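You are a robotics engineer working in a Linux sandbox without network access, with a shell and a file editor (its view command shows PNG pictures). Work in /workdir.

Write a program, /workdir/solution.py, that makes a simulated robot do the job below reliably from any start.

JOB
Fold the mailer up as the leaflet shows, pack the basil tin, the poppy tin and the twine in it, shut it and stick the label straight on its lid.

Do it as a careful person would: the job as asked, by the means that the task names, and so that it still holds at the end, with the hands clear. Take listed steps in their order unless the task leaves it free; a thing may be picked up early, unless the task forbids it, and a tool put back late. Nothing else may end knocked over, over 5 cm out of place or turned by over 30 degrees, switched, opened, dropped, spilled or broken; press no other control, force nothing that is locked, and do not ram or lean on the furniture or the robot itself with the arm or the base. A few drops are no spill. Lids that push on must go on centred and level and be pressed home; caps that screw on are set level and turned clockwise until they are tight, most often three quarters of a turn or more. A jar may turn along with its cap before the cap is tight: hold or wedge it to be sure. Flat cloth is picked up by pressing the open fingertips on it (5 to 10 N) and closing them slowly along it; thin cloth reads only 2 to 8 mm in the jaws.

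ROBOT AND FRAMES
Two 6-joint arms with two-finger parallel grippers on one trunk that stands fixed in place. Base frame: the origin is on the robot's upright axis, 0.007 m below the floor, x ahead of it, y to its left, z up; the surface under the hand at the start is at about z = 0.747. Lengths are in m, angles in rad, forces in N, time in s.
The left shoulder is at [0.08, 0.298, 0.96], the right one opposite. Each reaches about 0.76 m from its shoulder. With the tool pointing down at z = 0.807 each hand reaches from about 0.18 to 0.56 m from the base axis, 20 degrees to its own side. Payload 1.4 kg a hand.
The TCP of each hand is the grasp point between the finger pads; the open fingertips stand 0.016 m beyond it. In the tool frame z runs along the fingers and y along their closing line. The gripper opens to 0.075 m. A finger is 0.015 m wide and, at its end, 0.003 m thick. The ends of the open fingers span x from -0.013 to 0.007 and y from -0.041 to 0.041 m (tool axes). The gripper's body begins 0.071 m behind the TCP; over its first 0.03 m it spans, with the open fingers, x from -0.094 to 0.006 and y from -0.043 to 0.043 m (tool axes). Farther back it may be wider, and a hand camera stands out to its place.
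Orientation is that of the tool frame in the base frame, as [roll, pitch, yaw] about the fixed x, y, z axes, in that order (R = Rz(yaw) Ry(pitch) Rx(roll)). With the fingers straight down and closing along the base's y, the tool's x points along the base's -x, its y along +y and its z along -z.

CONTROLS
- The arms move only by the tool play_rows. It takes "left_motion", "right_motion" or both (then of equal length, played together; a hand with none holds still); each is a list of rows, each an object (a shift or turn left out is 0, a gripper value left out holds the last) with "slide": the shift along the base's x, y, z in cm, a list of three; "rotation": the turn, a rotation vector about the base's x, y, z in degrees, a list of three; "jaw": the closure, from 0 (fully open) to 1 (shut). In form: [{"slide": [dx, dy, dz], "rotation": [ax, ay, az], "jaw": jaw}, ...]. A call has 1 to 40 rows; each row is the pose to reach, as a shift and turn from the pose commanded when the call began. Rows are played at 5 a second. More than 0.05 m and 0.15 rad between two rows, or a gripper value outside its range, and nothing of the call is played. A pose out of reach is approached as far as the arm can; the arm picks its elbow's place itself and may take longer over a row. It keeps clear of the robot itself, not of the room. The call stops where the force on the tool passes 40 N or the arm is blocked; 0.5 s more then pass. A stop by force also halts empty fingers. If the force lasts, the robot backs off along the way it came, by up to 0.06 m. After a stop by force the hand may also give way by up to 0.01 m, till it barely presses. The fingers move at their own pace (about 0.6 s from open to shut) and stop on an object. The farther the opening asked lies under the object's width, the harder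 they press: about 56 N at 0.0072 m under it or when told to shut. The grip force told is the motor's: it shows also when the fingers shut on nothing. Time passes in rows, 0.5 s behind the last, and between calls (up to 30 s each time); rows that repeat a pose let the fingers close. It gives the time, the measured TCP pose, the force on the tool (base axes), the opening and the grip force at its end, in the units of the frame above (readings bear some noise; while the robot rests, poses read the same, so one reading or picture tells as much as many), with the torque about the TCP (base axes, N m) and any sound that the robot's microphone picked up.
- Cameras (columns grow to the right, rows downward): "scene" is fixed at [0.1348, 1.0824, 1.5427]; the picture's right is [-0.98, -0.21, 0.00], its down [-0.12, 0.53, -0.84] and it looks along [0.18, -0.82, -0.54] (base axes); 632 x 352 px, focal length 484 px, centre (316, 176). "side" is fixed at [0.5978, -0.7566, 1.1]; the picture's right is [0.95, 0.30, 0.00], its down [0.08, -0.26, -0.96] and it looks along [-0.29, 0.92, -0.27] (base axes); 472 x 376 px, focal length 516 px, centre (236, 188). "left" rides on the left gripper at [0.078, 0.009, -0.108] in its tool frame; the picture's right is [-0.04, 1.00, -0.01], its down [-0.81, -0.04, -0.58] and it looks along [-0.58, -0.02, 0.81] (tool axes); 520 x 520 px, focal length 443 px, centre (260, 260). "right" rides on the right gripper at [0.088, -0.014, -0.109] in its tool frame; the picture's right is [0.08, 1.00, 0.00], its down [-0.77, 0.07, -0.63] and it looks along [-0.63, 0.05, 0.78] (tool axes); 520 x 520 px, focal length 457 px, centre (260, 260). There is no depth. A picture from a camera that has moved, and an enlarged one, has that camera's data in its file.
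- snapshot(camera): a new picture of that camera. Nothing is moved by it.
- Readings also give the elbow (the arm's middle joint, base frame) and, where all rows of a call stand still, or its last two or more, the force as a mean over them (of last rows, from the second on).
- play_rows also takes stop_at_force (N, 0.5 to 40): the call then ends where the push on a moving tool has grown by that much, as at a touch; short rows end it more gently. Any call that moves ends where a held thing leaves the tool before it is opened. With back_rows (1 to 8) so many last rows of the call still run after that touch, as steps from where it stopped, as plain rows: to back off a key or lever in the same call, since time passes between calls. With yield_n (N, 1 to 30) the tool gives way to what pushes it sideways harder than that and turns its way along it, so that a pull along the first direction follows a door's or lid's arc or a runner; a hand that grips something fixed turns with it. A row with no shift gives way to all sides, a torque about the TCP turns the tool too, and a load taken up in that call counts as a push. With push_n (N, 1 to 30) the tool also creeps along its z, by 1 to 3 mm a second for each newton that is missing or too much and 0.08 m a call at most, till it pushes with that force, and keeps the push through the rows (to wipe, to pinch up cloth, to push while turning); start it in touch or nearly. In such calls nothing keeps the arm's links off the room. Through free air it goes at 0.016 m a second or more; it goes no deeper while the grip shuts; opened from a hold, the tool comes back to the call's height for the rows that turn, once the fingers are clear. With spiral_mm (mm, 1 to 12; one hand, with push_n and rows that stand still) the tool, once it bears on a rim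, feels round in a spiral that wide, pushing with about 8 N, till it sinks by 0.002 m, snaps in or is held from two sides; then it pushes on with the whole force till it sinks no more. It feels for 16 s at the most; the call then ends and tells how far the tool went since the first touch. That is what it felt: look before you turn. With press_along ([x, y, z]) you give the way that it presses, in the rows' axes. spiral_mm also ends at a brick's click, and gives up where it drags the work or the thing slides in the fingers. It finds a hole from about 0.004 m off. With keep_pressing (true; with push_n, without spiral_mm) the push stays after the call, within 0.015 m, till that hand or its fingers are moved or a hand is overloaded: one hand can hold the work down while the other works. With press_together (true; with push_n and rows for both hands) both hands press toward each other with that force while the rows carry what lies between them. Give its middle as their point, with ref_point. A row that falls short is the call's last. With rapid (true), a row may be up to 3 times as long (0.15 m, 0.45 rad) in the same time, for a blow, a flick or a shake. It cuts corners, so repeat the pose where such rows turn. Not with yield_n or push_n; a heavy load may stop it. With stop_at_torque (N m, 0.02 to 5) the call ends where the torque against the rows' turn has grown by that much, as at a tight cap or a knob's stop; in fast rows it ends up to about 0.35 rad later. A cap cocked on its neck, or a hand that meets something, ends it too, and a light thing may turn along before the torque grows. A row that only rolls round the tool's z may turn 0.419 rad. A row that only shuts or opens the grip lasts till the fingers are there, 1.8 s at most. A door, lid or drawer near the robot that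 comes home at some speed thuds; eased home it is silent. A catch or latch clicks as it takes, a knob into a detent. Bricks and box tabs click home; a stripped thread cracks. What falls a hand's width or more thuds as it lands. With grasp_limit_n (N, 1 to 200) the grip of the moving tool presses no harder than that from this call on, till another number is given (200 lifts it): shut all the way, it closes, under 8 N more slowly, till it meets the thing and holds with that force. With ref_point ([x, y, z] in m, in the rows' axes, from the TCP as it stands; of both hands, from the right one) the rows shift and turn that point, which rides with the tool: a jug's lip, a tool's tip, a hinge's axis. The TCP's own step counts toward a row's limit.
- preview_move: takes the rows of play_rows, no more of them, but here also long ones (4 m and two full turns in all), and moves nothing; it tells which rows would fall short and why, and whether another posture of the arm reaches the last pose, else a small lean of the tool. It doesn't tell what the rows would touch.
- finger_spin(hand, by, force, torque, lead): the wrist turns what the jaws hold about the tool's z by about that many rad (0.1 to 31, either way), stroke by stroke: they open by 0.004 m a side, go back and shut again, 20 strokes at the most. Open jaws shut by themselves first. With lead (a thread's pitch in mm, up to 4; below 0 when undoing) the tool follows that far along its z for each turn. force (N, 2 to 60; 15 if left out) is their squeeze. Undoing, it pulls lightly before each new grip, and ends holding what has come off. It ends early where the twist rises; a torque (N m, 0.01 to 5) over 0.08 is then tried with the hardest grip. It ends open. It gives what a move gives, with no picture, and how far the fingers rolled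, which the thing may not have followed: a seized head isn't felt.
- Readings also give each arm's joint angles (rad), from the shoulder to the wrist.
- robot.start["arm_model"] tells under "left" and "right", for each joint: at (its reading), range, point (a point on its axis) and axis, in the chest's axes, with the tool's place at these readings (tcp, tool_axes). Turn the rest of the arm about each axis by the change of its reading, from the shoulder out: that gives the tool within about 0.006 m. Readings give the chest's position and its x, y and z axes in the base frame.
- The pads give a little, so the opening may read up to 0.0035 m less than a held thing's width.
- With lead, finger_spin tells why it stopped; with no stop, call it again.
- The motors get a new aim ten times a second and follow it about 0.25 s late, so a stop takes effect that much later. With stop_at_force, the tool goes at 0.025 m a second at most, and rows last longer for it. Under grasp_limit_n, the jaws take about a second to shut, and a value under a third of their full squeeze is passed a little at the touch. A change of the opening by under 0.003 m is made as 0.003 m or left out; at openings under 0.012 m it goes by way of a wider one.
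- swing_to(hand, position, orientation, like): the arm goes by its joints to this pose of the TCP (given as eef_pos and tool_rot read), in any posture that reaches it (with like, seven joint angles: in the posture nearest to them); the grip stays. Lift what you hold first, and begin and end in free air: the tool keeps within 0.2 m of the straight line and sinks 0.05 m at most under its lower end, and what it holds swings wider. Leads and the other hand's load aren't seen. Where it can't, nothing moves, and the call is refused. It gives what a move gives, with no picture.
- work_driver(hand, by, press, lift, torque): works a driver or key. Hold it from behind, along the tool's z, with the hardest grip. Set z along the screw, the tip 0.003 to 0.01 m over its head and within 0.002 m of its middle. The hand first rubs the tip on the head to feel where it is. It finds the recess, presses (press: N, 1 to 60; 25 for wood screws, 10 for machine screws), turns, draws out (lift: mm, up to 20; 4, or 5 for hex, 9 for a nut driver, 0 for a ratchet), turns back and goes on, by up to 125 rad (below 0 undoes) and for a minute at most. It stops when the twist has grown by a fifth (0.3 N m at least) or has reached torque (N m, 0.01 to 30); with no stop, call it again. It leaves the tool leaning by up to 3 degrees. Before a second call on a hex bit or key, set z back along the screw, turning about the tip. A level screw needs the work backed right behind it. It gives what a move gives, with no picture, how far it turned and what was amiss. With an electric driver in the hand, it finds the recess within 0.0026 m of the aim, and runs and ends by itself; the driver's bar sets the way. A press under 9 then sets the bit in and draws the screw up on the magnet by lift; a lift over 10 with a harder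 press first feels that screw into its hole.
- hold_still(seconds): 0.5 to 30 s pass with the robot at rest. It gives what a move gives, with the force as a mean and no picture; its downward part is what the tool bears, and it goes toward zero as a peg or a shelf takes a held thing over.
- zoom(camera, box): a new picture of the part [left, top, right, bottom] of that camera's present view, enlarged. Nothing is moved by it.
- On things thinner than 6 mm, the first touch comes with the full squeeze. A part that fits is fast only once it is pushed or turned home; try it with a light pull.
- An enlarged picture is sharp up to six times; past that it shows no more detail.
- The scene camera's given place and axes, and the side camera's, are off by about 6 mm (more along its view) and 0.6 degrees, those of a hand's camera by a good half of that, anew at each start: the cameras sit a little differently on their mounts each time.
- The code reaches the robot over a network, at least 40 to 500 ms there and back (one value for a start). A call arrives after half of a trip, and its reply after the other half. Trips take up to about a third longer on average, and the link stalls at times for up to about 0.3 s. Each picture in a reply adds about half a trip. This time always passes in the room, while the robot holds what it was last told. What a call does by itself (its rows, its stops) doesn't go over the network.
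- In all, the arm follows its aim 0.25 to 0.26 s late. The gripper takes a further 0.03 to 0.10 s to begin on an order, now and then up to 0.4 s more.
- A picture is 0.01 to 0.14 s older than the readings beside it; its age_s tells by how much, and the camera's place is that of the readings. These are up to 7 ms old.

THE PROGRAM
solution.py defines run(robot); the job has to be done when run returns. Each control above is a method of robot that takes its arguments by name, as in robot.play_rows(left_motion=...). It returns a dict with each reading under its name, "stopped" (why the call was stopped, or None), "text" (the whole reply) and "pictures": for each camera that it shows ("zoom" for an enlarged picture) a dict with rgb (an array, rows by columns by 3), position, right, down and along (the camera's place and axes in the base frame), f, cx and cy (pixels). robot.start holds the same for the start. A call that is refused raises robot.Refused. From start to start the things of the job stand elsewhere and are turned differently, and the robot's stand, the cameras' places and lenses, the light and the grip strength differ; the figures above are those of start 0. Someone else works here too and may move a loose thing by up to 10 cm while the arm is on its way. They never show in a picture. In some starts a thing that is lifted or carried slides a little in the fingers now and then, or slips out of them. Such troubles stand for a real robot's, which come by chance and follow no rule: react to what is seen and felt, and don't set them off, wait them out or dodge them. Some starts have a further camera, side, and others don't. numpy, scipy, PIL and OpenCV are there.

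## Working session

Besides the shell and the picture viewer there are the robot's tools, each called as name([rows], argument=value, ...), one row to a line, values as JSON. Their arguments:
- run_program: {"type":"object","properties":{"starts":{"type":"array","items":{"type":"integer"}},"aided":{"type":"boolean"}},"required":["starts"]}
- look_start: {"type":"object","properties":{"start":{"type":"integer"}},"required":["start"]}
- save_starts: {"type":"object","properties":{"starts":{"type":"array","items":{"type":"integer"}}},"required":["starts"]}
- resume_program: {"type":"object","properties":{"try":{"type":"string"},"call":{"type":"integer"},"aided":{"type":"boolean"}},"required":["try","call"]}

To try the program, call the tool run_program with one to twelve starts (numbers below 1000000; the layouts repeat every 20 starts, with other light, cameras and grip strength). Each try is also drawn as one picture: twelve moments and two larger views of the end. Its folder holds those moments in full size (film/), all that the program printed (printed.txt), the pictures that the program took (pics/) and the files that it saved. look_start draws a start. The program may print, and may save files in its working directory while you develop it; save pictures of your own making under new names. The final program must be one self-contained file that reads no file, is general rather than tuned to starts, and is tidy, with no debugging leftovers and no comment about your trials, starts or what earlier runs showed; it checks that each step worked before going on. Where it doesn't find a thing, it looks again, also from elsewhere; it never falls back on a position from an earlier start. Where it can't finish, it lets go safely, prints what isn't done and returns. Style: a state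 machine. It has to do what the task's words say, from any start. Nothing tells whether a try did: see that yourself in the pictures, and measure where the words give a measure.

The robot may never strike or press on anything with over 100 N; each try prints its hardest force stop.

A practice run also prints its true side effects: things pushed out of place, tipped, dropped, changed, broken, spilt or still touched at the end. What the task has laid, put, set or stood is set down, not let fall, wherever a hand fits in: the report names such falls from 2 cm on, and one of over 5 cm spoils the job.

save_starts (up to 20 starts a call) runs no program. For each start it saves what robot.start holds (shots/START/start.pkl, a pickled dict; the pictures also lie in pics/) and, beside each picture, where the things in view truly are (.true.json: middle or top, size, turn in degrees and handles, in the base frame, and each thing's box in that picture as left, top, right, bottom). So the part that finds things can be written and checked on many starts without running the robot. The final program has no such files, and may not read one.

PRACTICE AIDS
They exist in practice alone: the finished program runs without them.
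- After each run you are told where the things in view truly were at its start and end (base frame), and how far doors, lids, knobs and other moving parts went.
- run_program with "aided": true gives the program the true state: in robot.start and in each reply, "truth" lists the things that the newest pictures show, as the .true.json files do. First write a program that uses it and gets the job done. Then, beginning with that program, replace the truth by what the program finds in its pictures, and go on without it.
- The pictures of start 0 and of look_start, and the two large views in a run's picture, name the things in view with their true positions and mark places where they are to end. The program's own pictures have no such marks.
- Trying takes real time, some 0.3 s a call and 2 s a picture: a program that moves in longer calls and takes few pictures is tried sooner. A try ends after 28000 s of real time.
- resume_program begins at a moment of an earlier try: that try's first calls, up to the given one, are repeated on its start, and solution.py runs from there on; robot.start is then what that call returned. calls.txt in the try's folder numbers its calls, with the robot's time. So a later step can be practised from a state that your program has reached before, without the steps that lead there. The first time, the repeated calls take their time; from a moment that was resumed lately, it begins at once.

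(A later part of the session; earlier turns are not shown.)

```bash
cd /workdir && cat exp/dev.py exp/lib.py exp/e9.py exp/e12.py exp/e11.py; cat mk dry last
```

```text
import pickle, os, time
np.set_printoptions(precision=1,suppress=True,linewidth=200)
class Spy:
    """development wrapper: counts calls, keeps truth, saves states"""
    def __init__(s,robot): s.r=robot; s.start=robot.start; s.Refused=robot.Refused; s.n=0; s.truth=None; s.t=0
    def __getattr__(s,name):
        def f(**k):
            r=getattr(s.r,name)(**k); s.n+=1; s.t=r.get('time',s.t)
            if r.get('truth'): s.truth=r['truth']
            if name=='play_rows':
                extra=[l for l in r['text'].split('\n') if not l.startswith(('time','left_','right_','chest','left joints','right joints'))]
                if extra: print('  [%d]'%s.n,extra)
            return r
        return f
def save(job,tag):
    r=job.robot; job.robot=None
    pickle.dump((job.__dict__,r.n),open(f'state_{tag}.pkl','wb')); job.robot=r; print('SAVED',tag,'call',r.n,'t',r.t)
def restore(robot,path):
    d,n=pickle.load(open(path,'rb')); job=Job.__new__(Job); job.__dict__.update(d); job.robot=robot; robot.n=n; return job
import sys
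for _c in (Arm,Chain,Picture)+((Mailer,) if 'Mailer' in globals() else ()):
    _c.__module__='__main__'; setattr(sys.modules['__main__'],_c.__name__,_c)
def truth(job,tag=''):
    T=job.robot.truth or []; o=''
    for t in T:
        if t['name']=='mailer': o+=f"M{np.array(t['centre'])*1000} {t['yaw']+90:.0f} tilt {t['tilt']} | "
    o+=' '.join(sorted(''.join(w[0] for w in t['name'].split()[1:]).upper()+'=%.0f'%t['now'] for t in T if 'now' in t))
    print(tag,'[%d]'%job.robot.n,o)
def shot(job,tag='',box=(130,230,130),cam=None):
    M=job.mailer if isinstance(job.mailer,np.ndarray) else job.mailer.pose
    if cam is not None: job.look(cam)
    else: job.overview(apply(M,[(x*box[0],y*box[1],z*box[2]) for x in(-1,1) for y in(-1,1) for z in(0,1)]))
    truth(job,tag)
def peek(job,cam,P,w):
    if not hasattr(job,'_pk'): job._pk={}
    if cam not in job._pk: job._pk[cam]=Picture(job.robot.snapshot(camera=cam)['pictures'][cam])
    M=job.mailer if isinstance(job.mailer,np.ndarray) else job.mailer.pose
    p=job._pk[cam]; P=apply(M,P); u=p.project(P); h=w*p.f/np.linalg.norm(P-p.pose[:3,3])/2
    job.robot.zoom(camera=cam,box=[int(v) for v in (*np.clip(u-h,0,p.size-10),*np.clip(u+h,10,p.size))])
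def reflat(job):
    p=job.overview(apply(job.mailer,1.1*BLANK_RIM[0])); o=card_outline(p); v=np.zeros(3)
    lv=lambda v: job.mailer@pose((v[0],v[1],0),rotvec(v[2]*Z))
    for reach in (30,15,8,4):
        P,uv,n=match_blank(p,o,inv(lv(v))@p.pose,reach)
        v,_=gauss_newton(lambda v:np.sum((p.project(apply(lv(v),P))-uv)*n,1)/(reach/4),v,vec(20,20,.2),2,0.5)
    job.mailer=lv(v)
def angle(job,name):
    for t in job.robot.truth or []:
        if t['name']=='mailer '+name: return t['now']
    return None
tn=lambda a:np.tan(np.radians(a))
TN={'front wall':'front','back wall':'back','lid':'lid','tuck flap':'flap'}
for _s in('left','right'): TN.update({_s+' front ear':_s+' front ear',_s+' back ear':_s+' back ear',_s+' outer wall':_s+' outer',_s+' wall top':_s+' top',_s+' inner wall':_s+' inner',_s+' lid wing':_s+' wing'})
CEN={'floor':(0,0,0),'front':(-81.3,0,0),'back':(81.7,0,0),'lid':(161.5,0,0)}
for _n,_s in(('left',1),('right',-1)):
    for _k,_v in{'front ear':(-80.2,123.5),'back ear':(80.1,123.5),'inner':(0,192.2),'outer':(0,131),'top':(0,161.9),'wing':(162.2,112.1)}.items(): CEN[f'{_n} {_k}']=(_v[0],_s*_v[1],0)
def true_state(T):
    folds={TN[t['name'][7:]]:t['now'] for t in T if t['name'][7:] in TN}; C={TN[t['name'][7:]]:t['centre'] for t in T if t['name'][7:] in TN}
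    m=[t for t in T if t['name']=='mailer']
    if not m: return None,folds
    C['floor']=m[0]['centre']; P=panel_poses(folds)
    def known(n): return n=='floor' or (n in folds and known(PANELS[n][0]))
    N=[n for n in C if known(n) and n in CEN]
    A=np.array([apply(P[n],CEN[n]) for n in N]); B=1000*np.array([C[n] for n in N]); yaw=np.radians(m[0]['yaw']+90)
    if len(N)>2:
        a=(A-A.mean(0))[:,:2]@[1,1j]; b=(B-B.mean(0))[:,:2]@[1,1j]; yaw=np.clip(np.angle((b*a.conj()).sum()),yaw-.009,yaw+.009)
    R=rotvec(yaw*Z); return pose(B.mean(0)-R@A.mean(0),R),folds
def tie(job):
    job.overview(); job.tie=job.mailer@inv(true_state(job.robot.truth)[0]); job.folds={}
def see(job,tag,cam='scene',P=(0,0,50),w=420):
    if cam in('left','right'): job.look(getattr(job,cam))
    else: peek(job,cam,P,w)
    M,f=true_state(job.robot.truth); old=job.mailer
    if M is not None: job.mailer=job.tie@M
    d=inv(old)@job.mailer; ch={k:v for k,v in f.items() if abs(v-job.folds.get(k,0))>1}; job.folds.update(ch)
    tilt=[t['tilt'] for t in job.robot.truth if t['name']=='mailer']
    print(tag,'[%d]'%job.robot.n,'d',d[:3,3].round(),'%.1f'%np.degrees(rot_log(d[:3,:3])[2]),'tilt%s'%tilt if tilt!=[0] else '',' '.join(''.join(w[0] for w in k.split()).upper()+('l' if k=='flap' else '')+'=%.0f'%v for k,v in ch.items()),'|',*[f"{a.side[0]}{(inv(job.mailer)@a.tip)[:3,3].round().astype(int)}F{(job.mailer[:3,:3].T@a.force).round().astype(int)}" for a in job.arms if (inv(job.mailer)@a.tip)[2,3]<215])
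def balls(arm,q,gap):
    T,P,_=arm.chain.frames(q); E=arm.base_error(arm.errors); h=hand_shape(gap)
    fore=apply(E,np.linspace(P[3],P[2],7))
    return np.r_[apply(arm.tip_at(q,0,arm.errors),h[:,:3]),fore],np.r_[h[:,3],42,[36]*6]
def part(k): return 'finger' if k<152 else 'body' if k<172 else 'wrist' if k<175 else 'boom' if k<178 else 'cam' if k==178 else 'fore'
class Dry:
    """kinematic stand-in for the robot"""
    def __init__(s,job): s.job=job; s.n=0; s.t=0; s.truth=None
    def play(s,aims,**k):
        job=s.job; worst=dict(joint=9,hands=999,slab=999,table=999)
        for step in zip(*aims.values()):
            for arm,(q,gap) in zip(aims,step):
                arm.q=q; arm.gap_aim=arm.gap=gap; arm.slack=0*q; worst['joint']=min(worst['joint'],arm.chain.margin(q))
            (a,ra),(b,rb)=[balls(arm,arm.q,arm.gap) for arm in job.arms]
            d=np.linalg.norm(a[:,None]-b,axis=2)-ra[:,None]-rb
            if d.min()<worst['hands']: worst['hands']=d.min(); pair='-'.join(part(k) for k in np.unravel_index(d.argmin(),d.shape))
            p,r=np.r_[a,b],np.r_[ra,rb]
            worst['slab']=min(worst['slab'],(np.maximum(p[:,0]-160,p[:,2]-845)-r).min()); worst['table']=min(worst['table'],(p[:,2]-r)[r>0].min()-job.mailer[2,3])
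            s.t+=.2
        s.t+=.7; s.n+=1; w=' '.join(f"{k}={v:.{2 if k=='joint' else 0}f}"+(' '+pair if k=='hands' else '') for k,v in worst.items() if v<dict(joint=.15,hands=30,slab=15,table=-60 if any(a.push.any() for a in job.arms) else 8)[k])
        if w: print('   move',s.n,''.join(a.side[0] for a in aims),w)
def dry(job):
    global see,save
    job.robot=Dry(job); job.play=job.robot.play
    for a in job.arms: a.lead=(lambda a: lambda q,w,p:q+a.bend(q)@p)(a); a.short=lambda: 0*Z
    see=lambda job,tag,*a,**k: print(str(tag)[:12],end=' | '); save=lambda *a:None
    return job
DRY=False
def run(robot):
    job=restore(Spy(robot),STATE)
    if not hasattr(job,'tie'): tie(job)
    steps(job)
CREASE={'front':210,'back':210,'lid':190,'flap':180,'front ear':40,'back ear':40,'outer':90,'top':90,'inner':90,'wing':80}
def sites(job): return [Site(job.mailer@pose(1.0*Z),a) for a in job.arms]
def sweep(job,arm,panel,point,angles,attitude,gap=0,finger=None,along=0,rest=0,extra=0,folds={},plus=(0,0,0),S=None,limit=4,off=0*Z):
    """angles[0] is where it starts"""
    for a0,a1 in zip(angles,angles[1:]):
        site=Site(pose(off)@job.mailer@pose(1.0*Z),arm); path=[]
        for a in np.linspace(a0,a1,2+int(abs(a1-a0)/12))[1:]:
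            P=np.array(point(a) if callable(point) else point); T=panel_poses({**folds,panel:a})[panel]; _,h,ax,_=PANELS[panel]; out=np.cross(Z,ax); r=(P-h)@out
            f=CREASE[panel.replace('left ','')]*np.interp(a,(rest,rest/0.56+12),(0,1))/r
            f=f+extra*min(1,f/0.5)
            path.append(site(apply(T,P),attitude(a) if callable(attitude) else attitude,gap,finger)+site.force(*(T[:3,:3]@(f*Z-(along(a) if callable(along) else along)*out)+plus)))
        job.move({arm:path},30); rest=max(rest,0.56*(a-12))
        n=site.force(*T[:3,2])[0]; d=arm.short()@n/(n@arm.give()@n); extra=np.clip(extra+d,-1,limit)
        if S: S('%s %d f%.1f%+.1f'%(panel,a1,f,d))
    return extra
FAR=lean(0,35,Y)
def drag(job,goal):
    at=lambda M,a,z: Site(M,a)((0,188,z),FAR,75)
    job.move({a:[at(job.mailer,a,2),-3*Z] for a in job.arms},40)
    job.move({a:[at(goal,a,2)+(3*unit((at(goal,a,2)[0]-a.goal)[:3,3]+1e-6)-3*Z,)] for a in job.arms},40)
    job.move({a:[-3*Z] for a in job.arms},40)
STATE='/workdir/runs/021_start11/state_cal.pkl'
def steps(job):
    R,L=job.arms; r,l=sites(job); mv=job.move; S=lambda t: see(job,t,'side',(20,0,60),440)
    hold=lean(0,30,Y); wing='left wing'
    pry=lambda p,t: l(p,lean(12,t,-X),30,Y)
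    mv({R:[r((130,50,120),hold,75),r((130,50,20),hold,75)],L:[pry((168,146,100),12),pry((168,146,20),12)]},150)
    mv({R:[r((130,50,1.5),hold,75),-14*Z],L:[pry((168,145,-1.5),12),-2*Z]},30)
    mv({L:[pry((168,139.3,-1.5),12)+l.force(0,-5,-2)],R:[r.force(0,-3,-14)]},20)
    sweep(job,L,wing,(168,139.3,-1),(0,20,32),lambda a:lean(12,12-0.6*a,-X),30,Y,along=5,extra=1,S=S)
    mv({L:[0*Z,pry(swung(wing,30,(168,153,-1)),-5)],R:[-14*Z,0*Z]},40); r,l=sites(job)
    hook=lean(0,58,-X)
    mv({L:[l((165,160,30),hook)]*2+[l((165,160,15),hook)],R:[r((130,50,25),hold,75),r((-10,20,25),hold,70),r((-10,20,10),hold,70)]},120)
    mv({R:[r((-10,20,1.5),hold,70),-20*Z,-20*Z],L:[l((165,148,0),hook),l((160,108,-0.5),hook),l((126,103,-0.5),hook)]},30); S('at root')
    sweep(job,L,'back',(126,103,-4),(0,25,50,75),hook,extra=1,plus=(0,-1,0),S=S)
    sweep(job,L,'back',(126,103,-4),(75,25),hook,rest=35)
    far=lean(0,35,Y)
    mv({R:[0*Z,r((-10,20,20),hold,70),r((0,188,20),far,75)]},100)
    mv({R:[r((0,188,1.5),far,75),-25*Z],L:[l(swung('back',28,(117,90,-10)),hook),l(swung('back',28,(116,76,-10)),hook)]},30); S('under')
    e=sweep(job,L,'back',(116,76,-7),(28,60,90,115,140,160,175),hook,rest=35,along=lambda a:np.interp(a,(30,60,130,160),(0,1,1.5,0)),S=S)
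    sweep(job,L,'back',(116,76,-7),(175,75),hook,rest=95); r,l=sites(job)
    mv({L:[l((100,180,60),hook)]},80); S('free'); save(job,'back')
STATE='/workdir/runs/030_start11/state_landed.pkl'
def steps(job):
    R,L=job.arms; r,l=sites(job); mv=job.move; y=28; hold=lean(0,35,-X)
    S=lambda t: see(job,t,'side',(-70,-y,35),200)
    mv({L:[0*Z]+[l((-115,y,20),lean(10,0,Y),40,-X)]*2,R:[0*Z,r((80,50,30),FAR,75),r((42,20,20),hold)]},200)
    mv({R:[r((42,20,3),hold),-24*Z]},30)
    for push,A in ((14,(5,10)),(10,(7,14,21,28,35,42))):
        off=0*Z; pry=lambda p,t=10: l(p+off,lean(t,0,Y),40,-X); rel=lambda: -job.mailer[:3,:3].T@L.short()
        mv({L:[pry((-114,y,15))+(0*Z,)]},100); mv({L:[pry((-113,y,0)),-2*Z]},30); off=off+rel()*Z
        mv({L:[pry((-108.7,y,0))+l.force(push,0,-2)],R:[r.force(-0.4*push,0,-24)]},40); off=off+rel()*X
        mv({L:[l.force(push,0,0)]},20)
        for a in A:
            mv({L:[pry(swung('front',a,(-108.7,y,0)),10-0.5*a)+l.force(*rot(Y,a)@(push,0,min(4,a/3)))]},20); S(a); print('      ',rel())
            if rel()[0]>10: break
        mv({L:[0*Z,pry((-118,y,15))],R:[-24*Z]*2},60); S('off'); r,l=sites(job)
        if job.folds.get('front',0)>4: break
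    save(job,'pried')
STATE='/workdir/runs/036_start11/state_pried.pkl'
def steps(job):
    R,L=job.arms; r,l=sites(job); mv=job.move; S=lambda t: see(job,t,'side',(10,0,60),440)
    y=35; att=lean(15,15,Y); hold=lean(0,35,-X)
    mv({R:[0*Z,r((36,25,15),hold),r((30,50,15),hold)]},100)
    mv({L:[l((-116,y,6),att,30,-X)]*2,R:[r((30,50,3),hold),-22*Z]},60)
    depth=11; P=lambda a:(-108.7+depth*np.sin(np.radians(min(90,a+15))),y,-1.5-depth*np.cos(np.radians(min(90,a+15))))
    sweep(job,L,'front',P,(14,15,40,70,100,125,140,155),att,30,-X,rest=12,along=lambda a:np.interp(a,(30,70,130,160),(6,2.5,1.5,0)),S=S,limit=8)
    sweep(job,L,'front',P,(150,70),att,30,-X,rest=85); r,l=sites(job)
    mv({L:[l((-80,y,80),att,30,-X)]},80); S('free'); save(job,'front')
    hold=lean(0,30,Y); wing='left wing'; off=0*Z; rel=lambda: -job.mailer[:3,:3].T@L.short()
    pry=lambda p,t=10: l(p+off,lean(20,t,-X),45,Y)
    mv({R:[0*Z,r((40,50,40),lean(0,35,-X)),r((130,50,20),hold,75)],L:[l((-40,130,100),lean(10,10,vec(-1,1,0))),pry((120,146,80)),pry((168,146,20))]},150)
    mv({R:[r((130,50,4),hold,75),-14*Z],L:[pry((168,145,0)),-2*Z]},30); off=rel()*Z
    mv({L:[pry((168,139.3,0))+l.force(0,-6,-2),l.force(0,-6,0)],R:[r.force(0,-3,-14)]*2},20); print(rel(),off)
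    sweep(job,L,wing,(168,139.3,0),(0,15,30),lambda a:lean(20,10-0.5*a,-X),45,Y,along=6,S=S,off=off-L.short())
    mv({L:[0*Z,pry(swung(wing,30,(168,153,-1)),-5)],R:[-14*Z,0*Z]},40); r,l=sites(job)
    hook=lean(0,58,-X); hold=lean(0,35,Y)
    mv({L:[l((165,160,30),hook)]*2+[l((165,160,15),hook)],R:[r((130,50,25),hold,0),r((-5,40,25),hold),r((-5,40,10),hold)]},120)
    mv({R:[r((-5,40,4),hold),-20*Z,-20*Z],L:[l((165,148,0),hook),l((160,108,-0.5),hook),l((126,103,-0.5),hook)]},30); S('at root')
    sweep(job,L,'back',(126,103,-4),(0,25,50,78),hook,extra=0.5,plus=(0,-1,0),S=S)
    sweep(job,L,'back',(126,103,-4),(75,28),hook,rest=36)
    mv({R:[0*Z,r((-5,40,20),hold),r((0,188,20),FAR),75]},100)
    mv({R:[r((0,188,4),FAR,75),-24*Z],L:[l(swung('back',28,(117,90,-10)),hook),l(swung('back',28,(116,76,-10)),hook)]},30); S('under')
    e=sweep(job,L,'back',(116,76,-7),(28,60,90,115,140,152,160),hook,rest=36,along=lambda a:np.interp(a,(30,60,130,160),(0,2.5,2.5,0)),S=S,limit=10)
    sweep(job,L,'back',(116,76,-7),(150,70),hook,rest=85); r,l=sites(job)
    mv({L:[l((100,180,60),hook)]},80); S('free'); save(job,'back')
#!/bin/bash
cd /workdir; cat src/*.py exp/dev.py exp/lib.py exp/$1.py > solution.py; python3 -m py_compile solution.py; date
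#!/bin/bash
# dry eN [x y yaw]: kinematic check of an experiment
cd /workdir; ./mk $1; python3 - <<P
import sys; sys.argv=['x']
exec(open('solution.py').read())
class N: pass
job=dry(restore(N(),STATE)); job.folds=getattr(job,'folds',{}); DRY=True
if "$2": job.mailer=pose((${2:-0},${3:-0},job.mailer[2,3]),rot(Z,${4:-0}))
steps(job)
P
#!/bin/bash
# last COLS WIDTH [pattern] [run]: montage of a run's pictures
cd /workdir; R=${4:-$(ls -d runs/* | tail -1)}; date; echo $R
python3 tools/mont.py v/a.png $1 $2 $(ls $R/pics/*.png | grep -v /000_ | grep -E "${3:-zoom}")
```

View /workdir/start0/pics/000_scene.png

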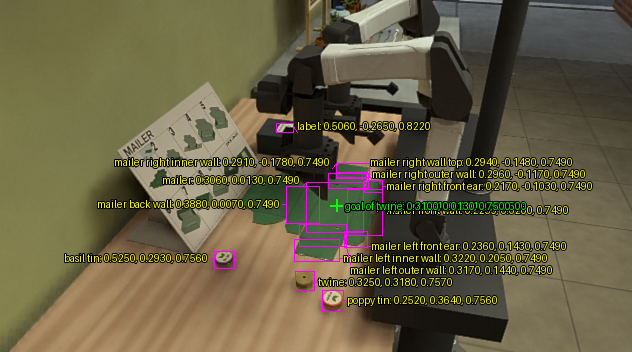

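View /workdir/v/leaflet.png

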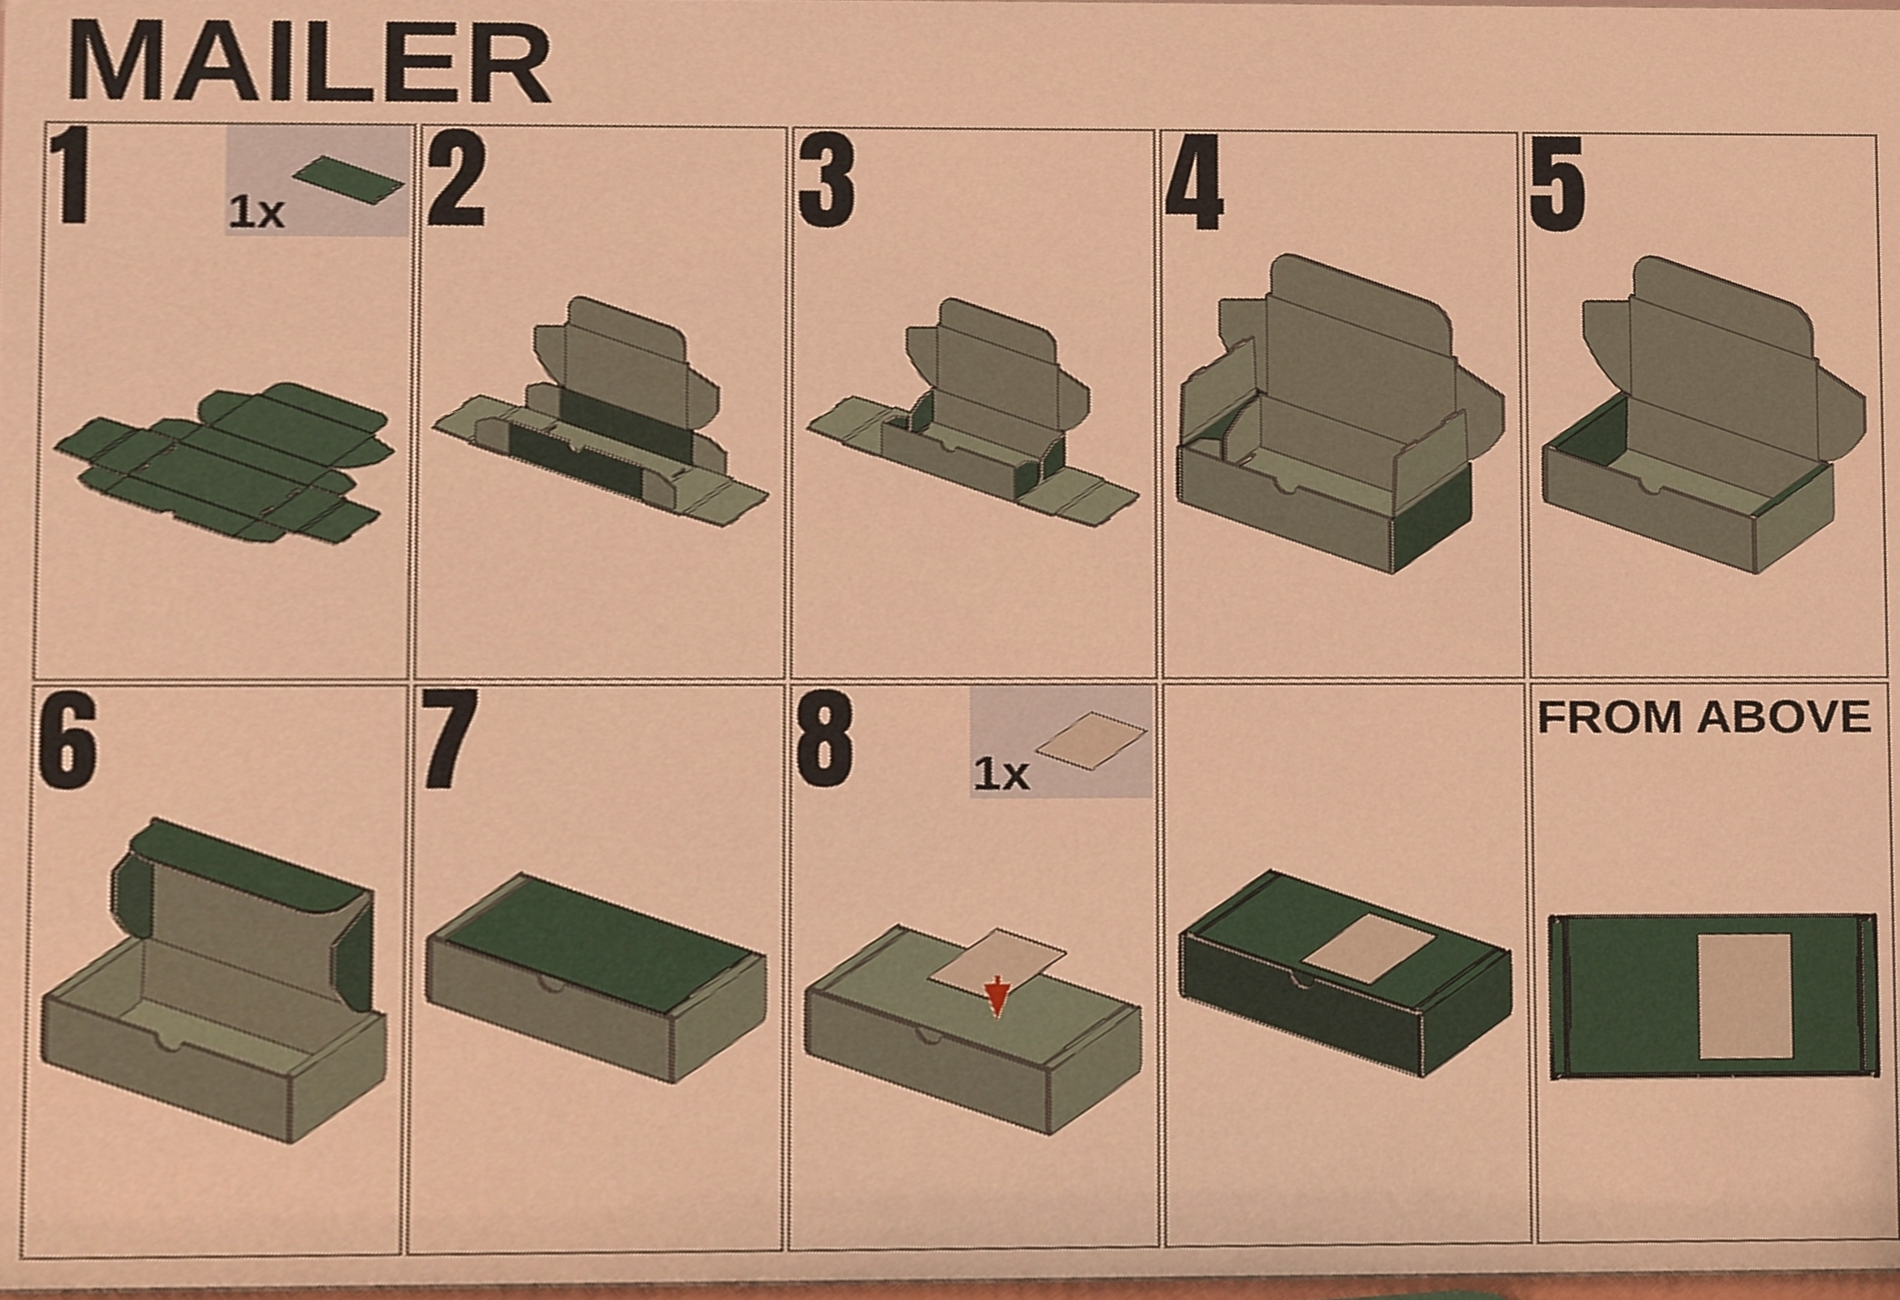

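View /workdir/v/blank.png

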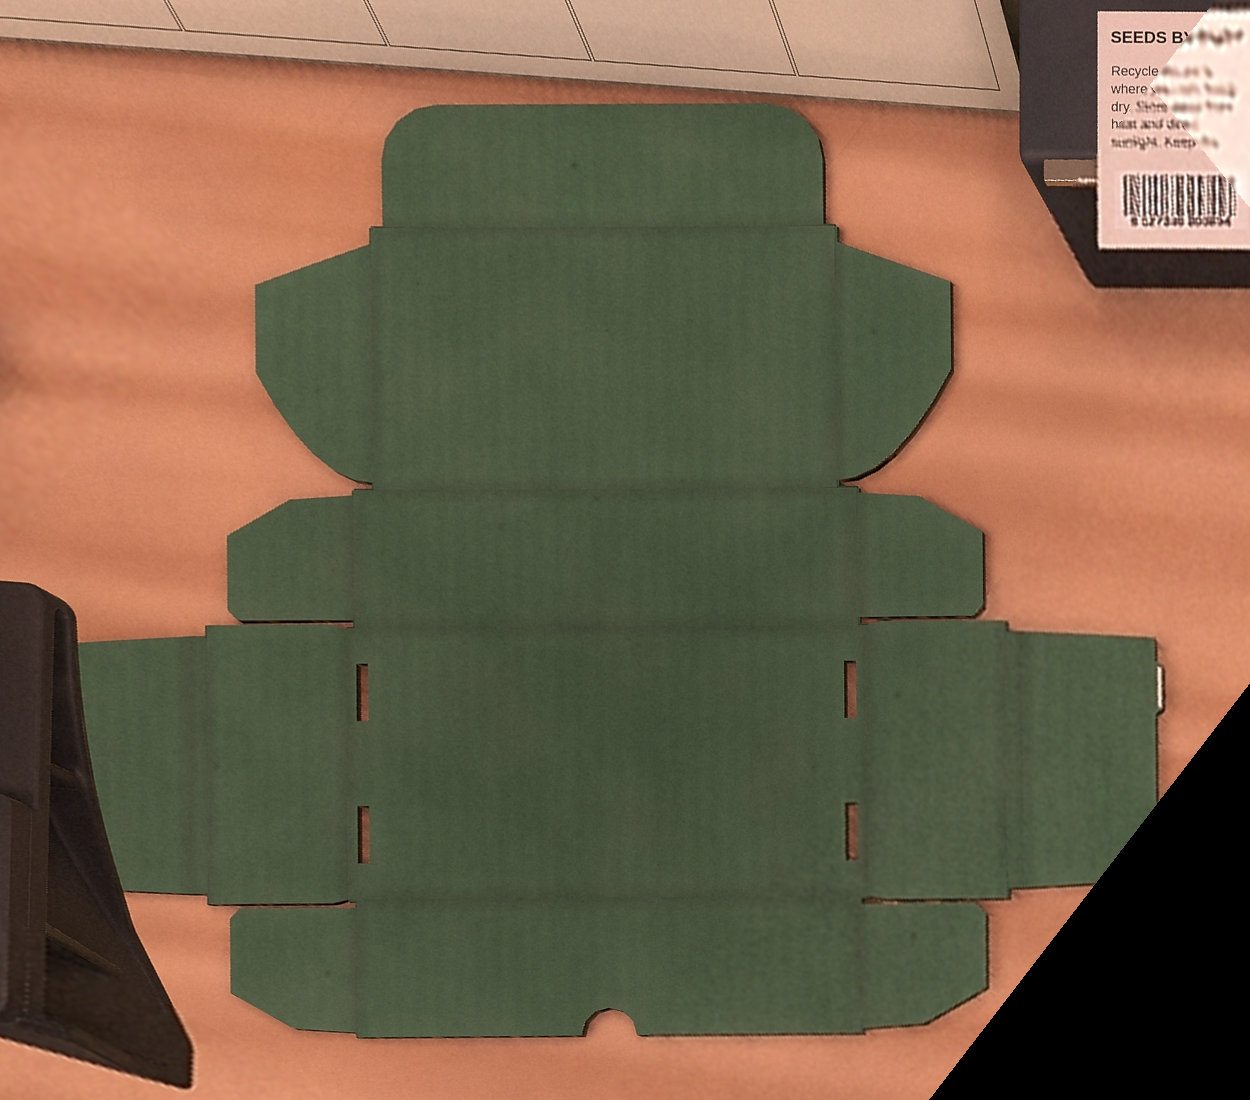

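```bash
cd /workdir && cat src/c_vision.py; ls runs | tail -5; ls runs/036_start11; cat shots/11/pics/000_scene.true.json | head -c 3000
```

```text
# ------------------------------------------------------------------ vision
from scipy.spatial import cKDTree


class Picture:
    def __init__(self, data, card_green=0.3):
        self.card_green = card_green
        self.rgb = np.asarray(data["rgb"], np.uint8)
        axes = Rotation.from_matrix(np.array([data["right"], data["down"], data["along"]]).T).as_matrix()
        self.told = pose(1000 * np.asarray(data["position"]), axes)
        self.pose = self.told
        self.f, self.centre = data["f"], vec(data["cx"], data["cy"]) - 0.5
        self.size = vec(*self.rgb.shape[1::-1])

    def project(self, points, camera=None):
        local = apply(inv(self.pose if camera is None else camera), points)
        return self.centre + self.f * local[..., :2] / np.maximum(local[..., 2:], 5.0)

    def rays(self, pixels):
        flat = (np.asarray(pixels, float) - self.centre) / self.f
        return np.concatenate([flat, np.ones_like(flat[..., :1])], -1) @ self.pose[:3, :3].T

    def on_level(self, pixels, height):
        rays = self.rays(pixels)
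        return self.pose[:3, 3] + rays * (height - self.pose[2, 3]) / np.minimum(rays[..., 2:], -1e-3)

    def holds(self, pixels, border=2):
        return np.all((pixels > border) & (pixels < self.size - 1 - border), axis=-1)

    def smooth(self, sigma):
        return cv2.GaussianBlur(self.rgb.astype(np.float32), (0, 0), sigma)


def sample(image, pixels):
    """Interpolated values of an image on a two-dimensional array of pixels."""
    pixels = np.clip(pixels, -1e4, 1e4).astype(np.float32)
    return cv2.remap(image, pixels[..., 0], pixels[..., 1], cv2.INTER_LINEAR, borderMode=cv2.BORDER_REPLICATE)


def greenness(rgb):
    return np.log((rgb[..., 1] + 8) / (rgb[..., 0] + 8))


def card_mask(picture):
    green = greenness(picture.smooth(1.2)) > picture.card_green - 0.19
    return cv2.morphologyEx(green.astype(np.uint8), cv2.MORPH_OPEN, np.ones((3, 3), np.uint8))


def peak_offsets(scores, index):
    """Sub-sample place of the given peak in each row."""
    index = np.clip(index, 1, scores.shape[1] - 2)
    a, b, c = (scores[np.arange(len(index)), index + k] for k in (-1, 0, 1))
    return index + np.clip(0.5 * (a - c) / np.minimum(a - 2 * b + c, -1e-6), -1, 1)


def card_outline(picture):
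    """Pixels where card borders on the lighter table, with the outward normals."""
    mask = card_mask(picture)
    contours = [c[:, 0].astype(float) for c in cv2.findContours(mask, cv2.RETR_EXTERNAL, cv2.CHAIN_APPROX_NONE)[0]
                if cv2.contourArea(c) > 150]
    if not contours:
        return np.zeros((0, 2)), np.zeros((0, 2))
    along = np.concatenate([np.roll(c, -4, 0) - np.roll(c, 4, 0) for c in contours])[::3]
    pixels = np.concatenate(contours)[::3]
    normals = unit(along[:, ::-1] * (-1, 1) + 1e-9)
    steps = np.arange(-4, 10.1, 0.5)
    red = sample(picture.smooth(0.7)[..., 0], pixels[:, None] + steps[:, None] * normals[:, None])
    rise = np.gradient(red, axis=1)
    best = rise[:, :-5].argmax(1)
    found = pixels + normals * (steps[0] + 0.5 * peak_offsets(rise, best))[:, None]
    lighter = red[np.arange(len(best)), best + 5] > 1.3 * red[:, :3].mean(1) + 10
    keep = lighter & picture.holds(pixels, 5) & picture.holds(found, 4)
    return found[keep], normals[keep]


BLANK_RIM = cut_edges(1.0)


def match_blank(picture, outline, camera, reach):
    """Pairs outline pixels with points of the flat blank; the camera's pose is in the mailer frame."""
    pixels, normals = outline
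    points, outward, _ = BLANK_RIM
    facing = np.sum((camera[:3, 3] - points) * outward, 1) > 0
    points = points + np.where(facing, -CARD / 2, CARD / 2)[:, None] * Z
    at = picture.project(points, camera)
    along = picture.project(points + np.cross(Z, outward), camera) - at
    across = unit(along[:, ::-1] * (-1, 1) + 1e-9)
    gap, index = cKDTree(np.c_[at, 1.5 * reach * across]).query(np.c_[pixels, 1.5 * reach * normals])
    keep = gap < reach
    return points[index[keep]], pixels[keep], across[index[keep]]


def gauss_newton(misfit, x, spread, rounds, soft=1.0):
    """Robust least squares with a prior of the given spread about zero. Gives the values and their covariance."""
    x = np.array(x, float)
    for _ in range(rounds):
        r = misfit(x)
        J = np.array([(misfit(x + 1e-3 * step) - r) / 1e-3 for step in np.diag(spread)]).T
        weighted = J.T / (1 + (r / soft) ** 2)
        information = weighted @ J + np.eye(len(x))
        x -= spread * np.linalg.solve(information, weighted @ r + x / spread)
    return x, np.linalg.inv(information) * np.outer(spread, spread)


def sight_blank(picture, guess, shift=15.0, turn=0.06):
    """The camera's pose in the mailer frame and the matches that bear it out, from a picture of the flat blank."""
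    outline = card_outline(picture)
    if len(outline[0]) < 30:
        return None
    x, spread = np.zeros(6), np.repeat([shift, turn], 3)
    for reach in (90, 70, 50, 35, 25, 15, 10, 6, 4):
        points, pixels, normals = match_blank(picture, outline, guess @ nudge(x), reach)
        if len(points) < 30:
            return None
        x, covariance = gauss_newton(
            lambda v: np.sum((picture.project(points, guess @ nudge(v)) - pixels) * normals, 1) / (reach / 4),
            x, spread, 2, 0.7)
    return guess @ nudge(x), covariance, (points, pixels, normals), len(points) / len(outline[0])


def on_blank(points):
    return np.any([within(panel[3], points) for panel in PANELS.values()], axis=0)


def card_green_at(picture, mailer):
    """How green this camera shows the card, from where the flat blank is expected."""
    grid = np.stack(np.meshgrid(np.arange(-100, 260, 6.0), np.arange(-210, 210, 6.0), 0.0), -1).reshape(-1, 3)
    pixels = picture.project(apply(mailer, grid[on_blank(grid)]))
    pixels = pixels[picture.holds(pixels)]
    return np.percentile(sample(greenness(picture.smooth(1.5)), pixels[None]), 75) if len(pixels) else 0.3


def find_blank(picture, height):
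    """Rough pose of the flat blank on the table, and how well it matches (0 to 1)."""
    cell = 5.0
    ys, xs = np.meshgrid(np.arange(-800, 800, cell), np.arange(-150, 1100, cell))
    pixels = picture.project(np.stack([xs, ys, np.full_like(xs, height)], -1))
    green = sample(greenness(picture.smooth(1.0)), pixels)
    v, u = np.meshgrid(*[np.arange(-290, 291, cell)] * 2)
    best = (-1.0, None)
    for yaw in range(-48, 49, 3):
        shape = on_blank(np.stack([u, v, 0 * u], -1) @ rot(Z, yaw))
        around = cv2.dilate(shape.astype(np.uint8), np.ones((11, 11), np.uint8)).astype(bool)
        kernel = (shape / shape.sum() - (around & ~shape) / (around & ~shape).sum()).astype(np.float32)
        _, score, _, (column, row) = cv2.minMaxLoc(cv2.matchTemplate(green, kernel, cv2.TM_CCORR))
        if score > best[0]:
            best = (score, pose((xs[row, 0] + 290, ys[0, column] + 290, height), rot(Z, yaw)))
    return best[1], best[0]


def finger_edges(picture, mount, gap):
    """Points on the fingers' outer edges and ends (tip frame), the pixels where they show, and the normals there."""
    points, outward = [], []
    for s in (1, -1):
        for z in np.r_[-3:-26:-2, -31:-56:-3]:
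            points.append((6.5, s * (gap / 2 + np.interp(-z, (0, 27.3, 69), (1.6, 6.45, 23.7))), z))
            outward.append((0, s, 0.18 if z > -27 else 0.41))
        points += [(6.5, s * (gap / 2 + 0.6), 0)] * 3
        outward += [(0, 0, 1)] * 3
    points, outward = np.array(points), np.array(outward)
    at = picture.project(points, mount)
    along = picture.project(points + np.cross(X, outward), mount) - at
    normals = unit(along[:, ::-1] * (-1, 1))
    green = picture.smooth(0.8)[..., 1]
    shifts = np.stack(np.meshgrid(*[np.arange(-28, 29.0)] * 2), -1).reshape(-1, 1, 2)
    for finger in np.split(np.arange(len(at)), 2 if gap > 10 else 1):
        rise = np.log(sample(green, at[finger] + shifts + 2 * normals[finger]) + 8) - np.log(
            sample(green, at[finger] + shifts - 2 * normals[finger]) + 8)
        at[finger] += shifts[np.tanh(rise / 0.4).sum(1).argmax()]
    steps = np.arange(-4, 4.1, 0.5)
    rise = np.gradient(sample(green, at[:, None] + steps[:, None] * normals[:, None]), axis=1)
    found = at + normals * (steps[0] + 0.5 * peak_offsets(rise, rise.argmax(1)))[:, None]
    keep = (rise.max(1) > 2) & picture.holds(found, 6)
    return points[keep], found[keep], normals[keep]


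033_start11
034_start11
035_start11
036_start11
037_start11
calls.txt
film
film.png
pics
printed.txt
solution.py
state_pried.pkl
{"time_s": 0.0, "things": [{"name": "mailer", "centre": [0.361, -0.058, 0.743], "size": [0.206, 0.108, 0.003], "yaw": -74.0, "tilt": 0, "foot_top_z": [0.741, 0.744], "box": [329, 190, 374, 247]}, {"name": "basil tin", "centre": [0.692, 0.145, 0.751], "size": [0.05, 0.05, 0.019], "yaw": -6.0, "tilt": 0, "foot_top_z": [0.741, 0.761], "box": [211, 242, 230, 261]}, {"name": "mailer inside", "top": [0.365, -0.057, 0.744], "size": [0.162, 0.081], "yaw": -74.0}, {"name": "poppy tin", "centre": [0.63, 0.215, 0.751], "size": [0.05, 0.05, 0.019], "yaw": 133.0, "tilt": 0, "foot_top_z": [0.741, 0.761], "box": [222, 268, 242, 288]}, {"name": "twine", "centre": [0.678, 0.315, 0.751], "size": [0.041, 0.041, 0.019], "yaw": 63.0, "tilt": 0, "foot_top_z": [0.741, 0.76], "box": [190, 301, 209, 320]}, {"name": "label", "centre": [0.569, -0.436, 0.816], "size": [0.06, 0.085, 0.0], "yaw": -69.0, "tilt": 0, "foot_top_z": [0.816, 0.817], "box": [297, 107, 323, 119]}, {"name": "mailer right outer wall", "centre": [0.398, -0.184, 0.743], "moves": "turns", "axis": [-0.96, -0.28, 0.0], "pivot": [0.39, -0.158, 0.743], "now": -0.0, "shut_open": [90.0, 0.0], "box": [326, 177, 362, 192]}, {"name": "mailer right front ear", "centre": [0.319, -0.2, 0.743], "handles": [[0.328, -0.216, 0.743]], "moves": "turns", "axis": [-0.96, -0.28, 0.0], "pivot": [0.31, -0.177, 0.743], "now": -0.0, "shut_open": [90.0, 0.0], "box": [361, 179, 378, 191]}, {"name": "mailer right wall top", "centre": [0.406, -0.214, 0.743], "moves": "turns", "axis": [-0.96, -0.28, 0.0], "pivot": [0.405, -0.21, 0.743], "now": 0.0, "shut_open": [90.0, 0.0], "box": [327, 176, 358, 179]}, {"name": "mailer right inner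 wall", "centre": [0.415, -0.243, 0.743], "handles": [[0.42, -0.261, 0.743]], "moves": "turns", "axis": [-0.96, -0.28, 0.0], "pivot": [0.407, -0.217, 0.743], "now": 0.0, "shut_open": [90.0, 0.0], "box": [327, 164, 358, 178]}, {"name": "mailer front wall", "centre": [0.283, -0.081, 0.743], "moves": "turns", "axis": [-0.28, 0.96, 0.0], "pivot": [0.309, -0.074, 0.743], "now": -0.0, "shut_open": [90.0, 0.0], "box": [362, 190, 392, 244]}, {"name": "mailer right back ear", "centre": [0.472, -0.154, 0.743], "handles": [[0.474, -0.173, 0.743]], "moves": "turns", "axis": [-0.96, -0.28, 0.0], "pivot": [0.468, -0.131, 0.743], "now": 0.0, "shut_open": [90.0, 0.0], "box": [312, 181, 328, 193]}, {"name": "mailer back wall", "centre": [0.439, -0.035, 0.743], "moves": "turns", "axis": [0.28, -0.96, 0.0], "pivot": [0.413, -0.043, 0.743], "now": -0.0, "shut_open": [90.0, 0.0], "box": [311, 192, 335, 247]}, {"name": "mailer right lid wing", "centre": [0.548, -0.12, 0.743], "handles": [[0.564, -0.134, 0.743]], "moves": "turns", "axis": [-0.96, -0.28, 0.0], "pivot": [0.54, -0.102, 0.743], "now": 0.0, "shut_open": [90.0, 0.0], "box": [280, 185, 310, 197]}, {"name": "mailer lid", "centre": [0.516, -0.013, 0.743], "moves": "turns", "axis": [0.28, -0.96, 0.0], "pivot": [0.465, -0.028, 0.743], "now": -0.0, "shut_open": [90.0, 0.0], "
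```

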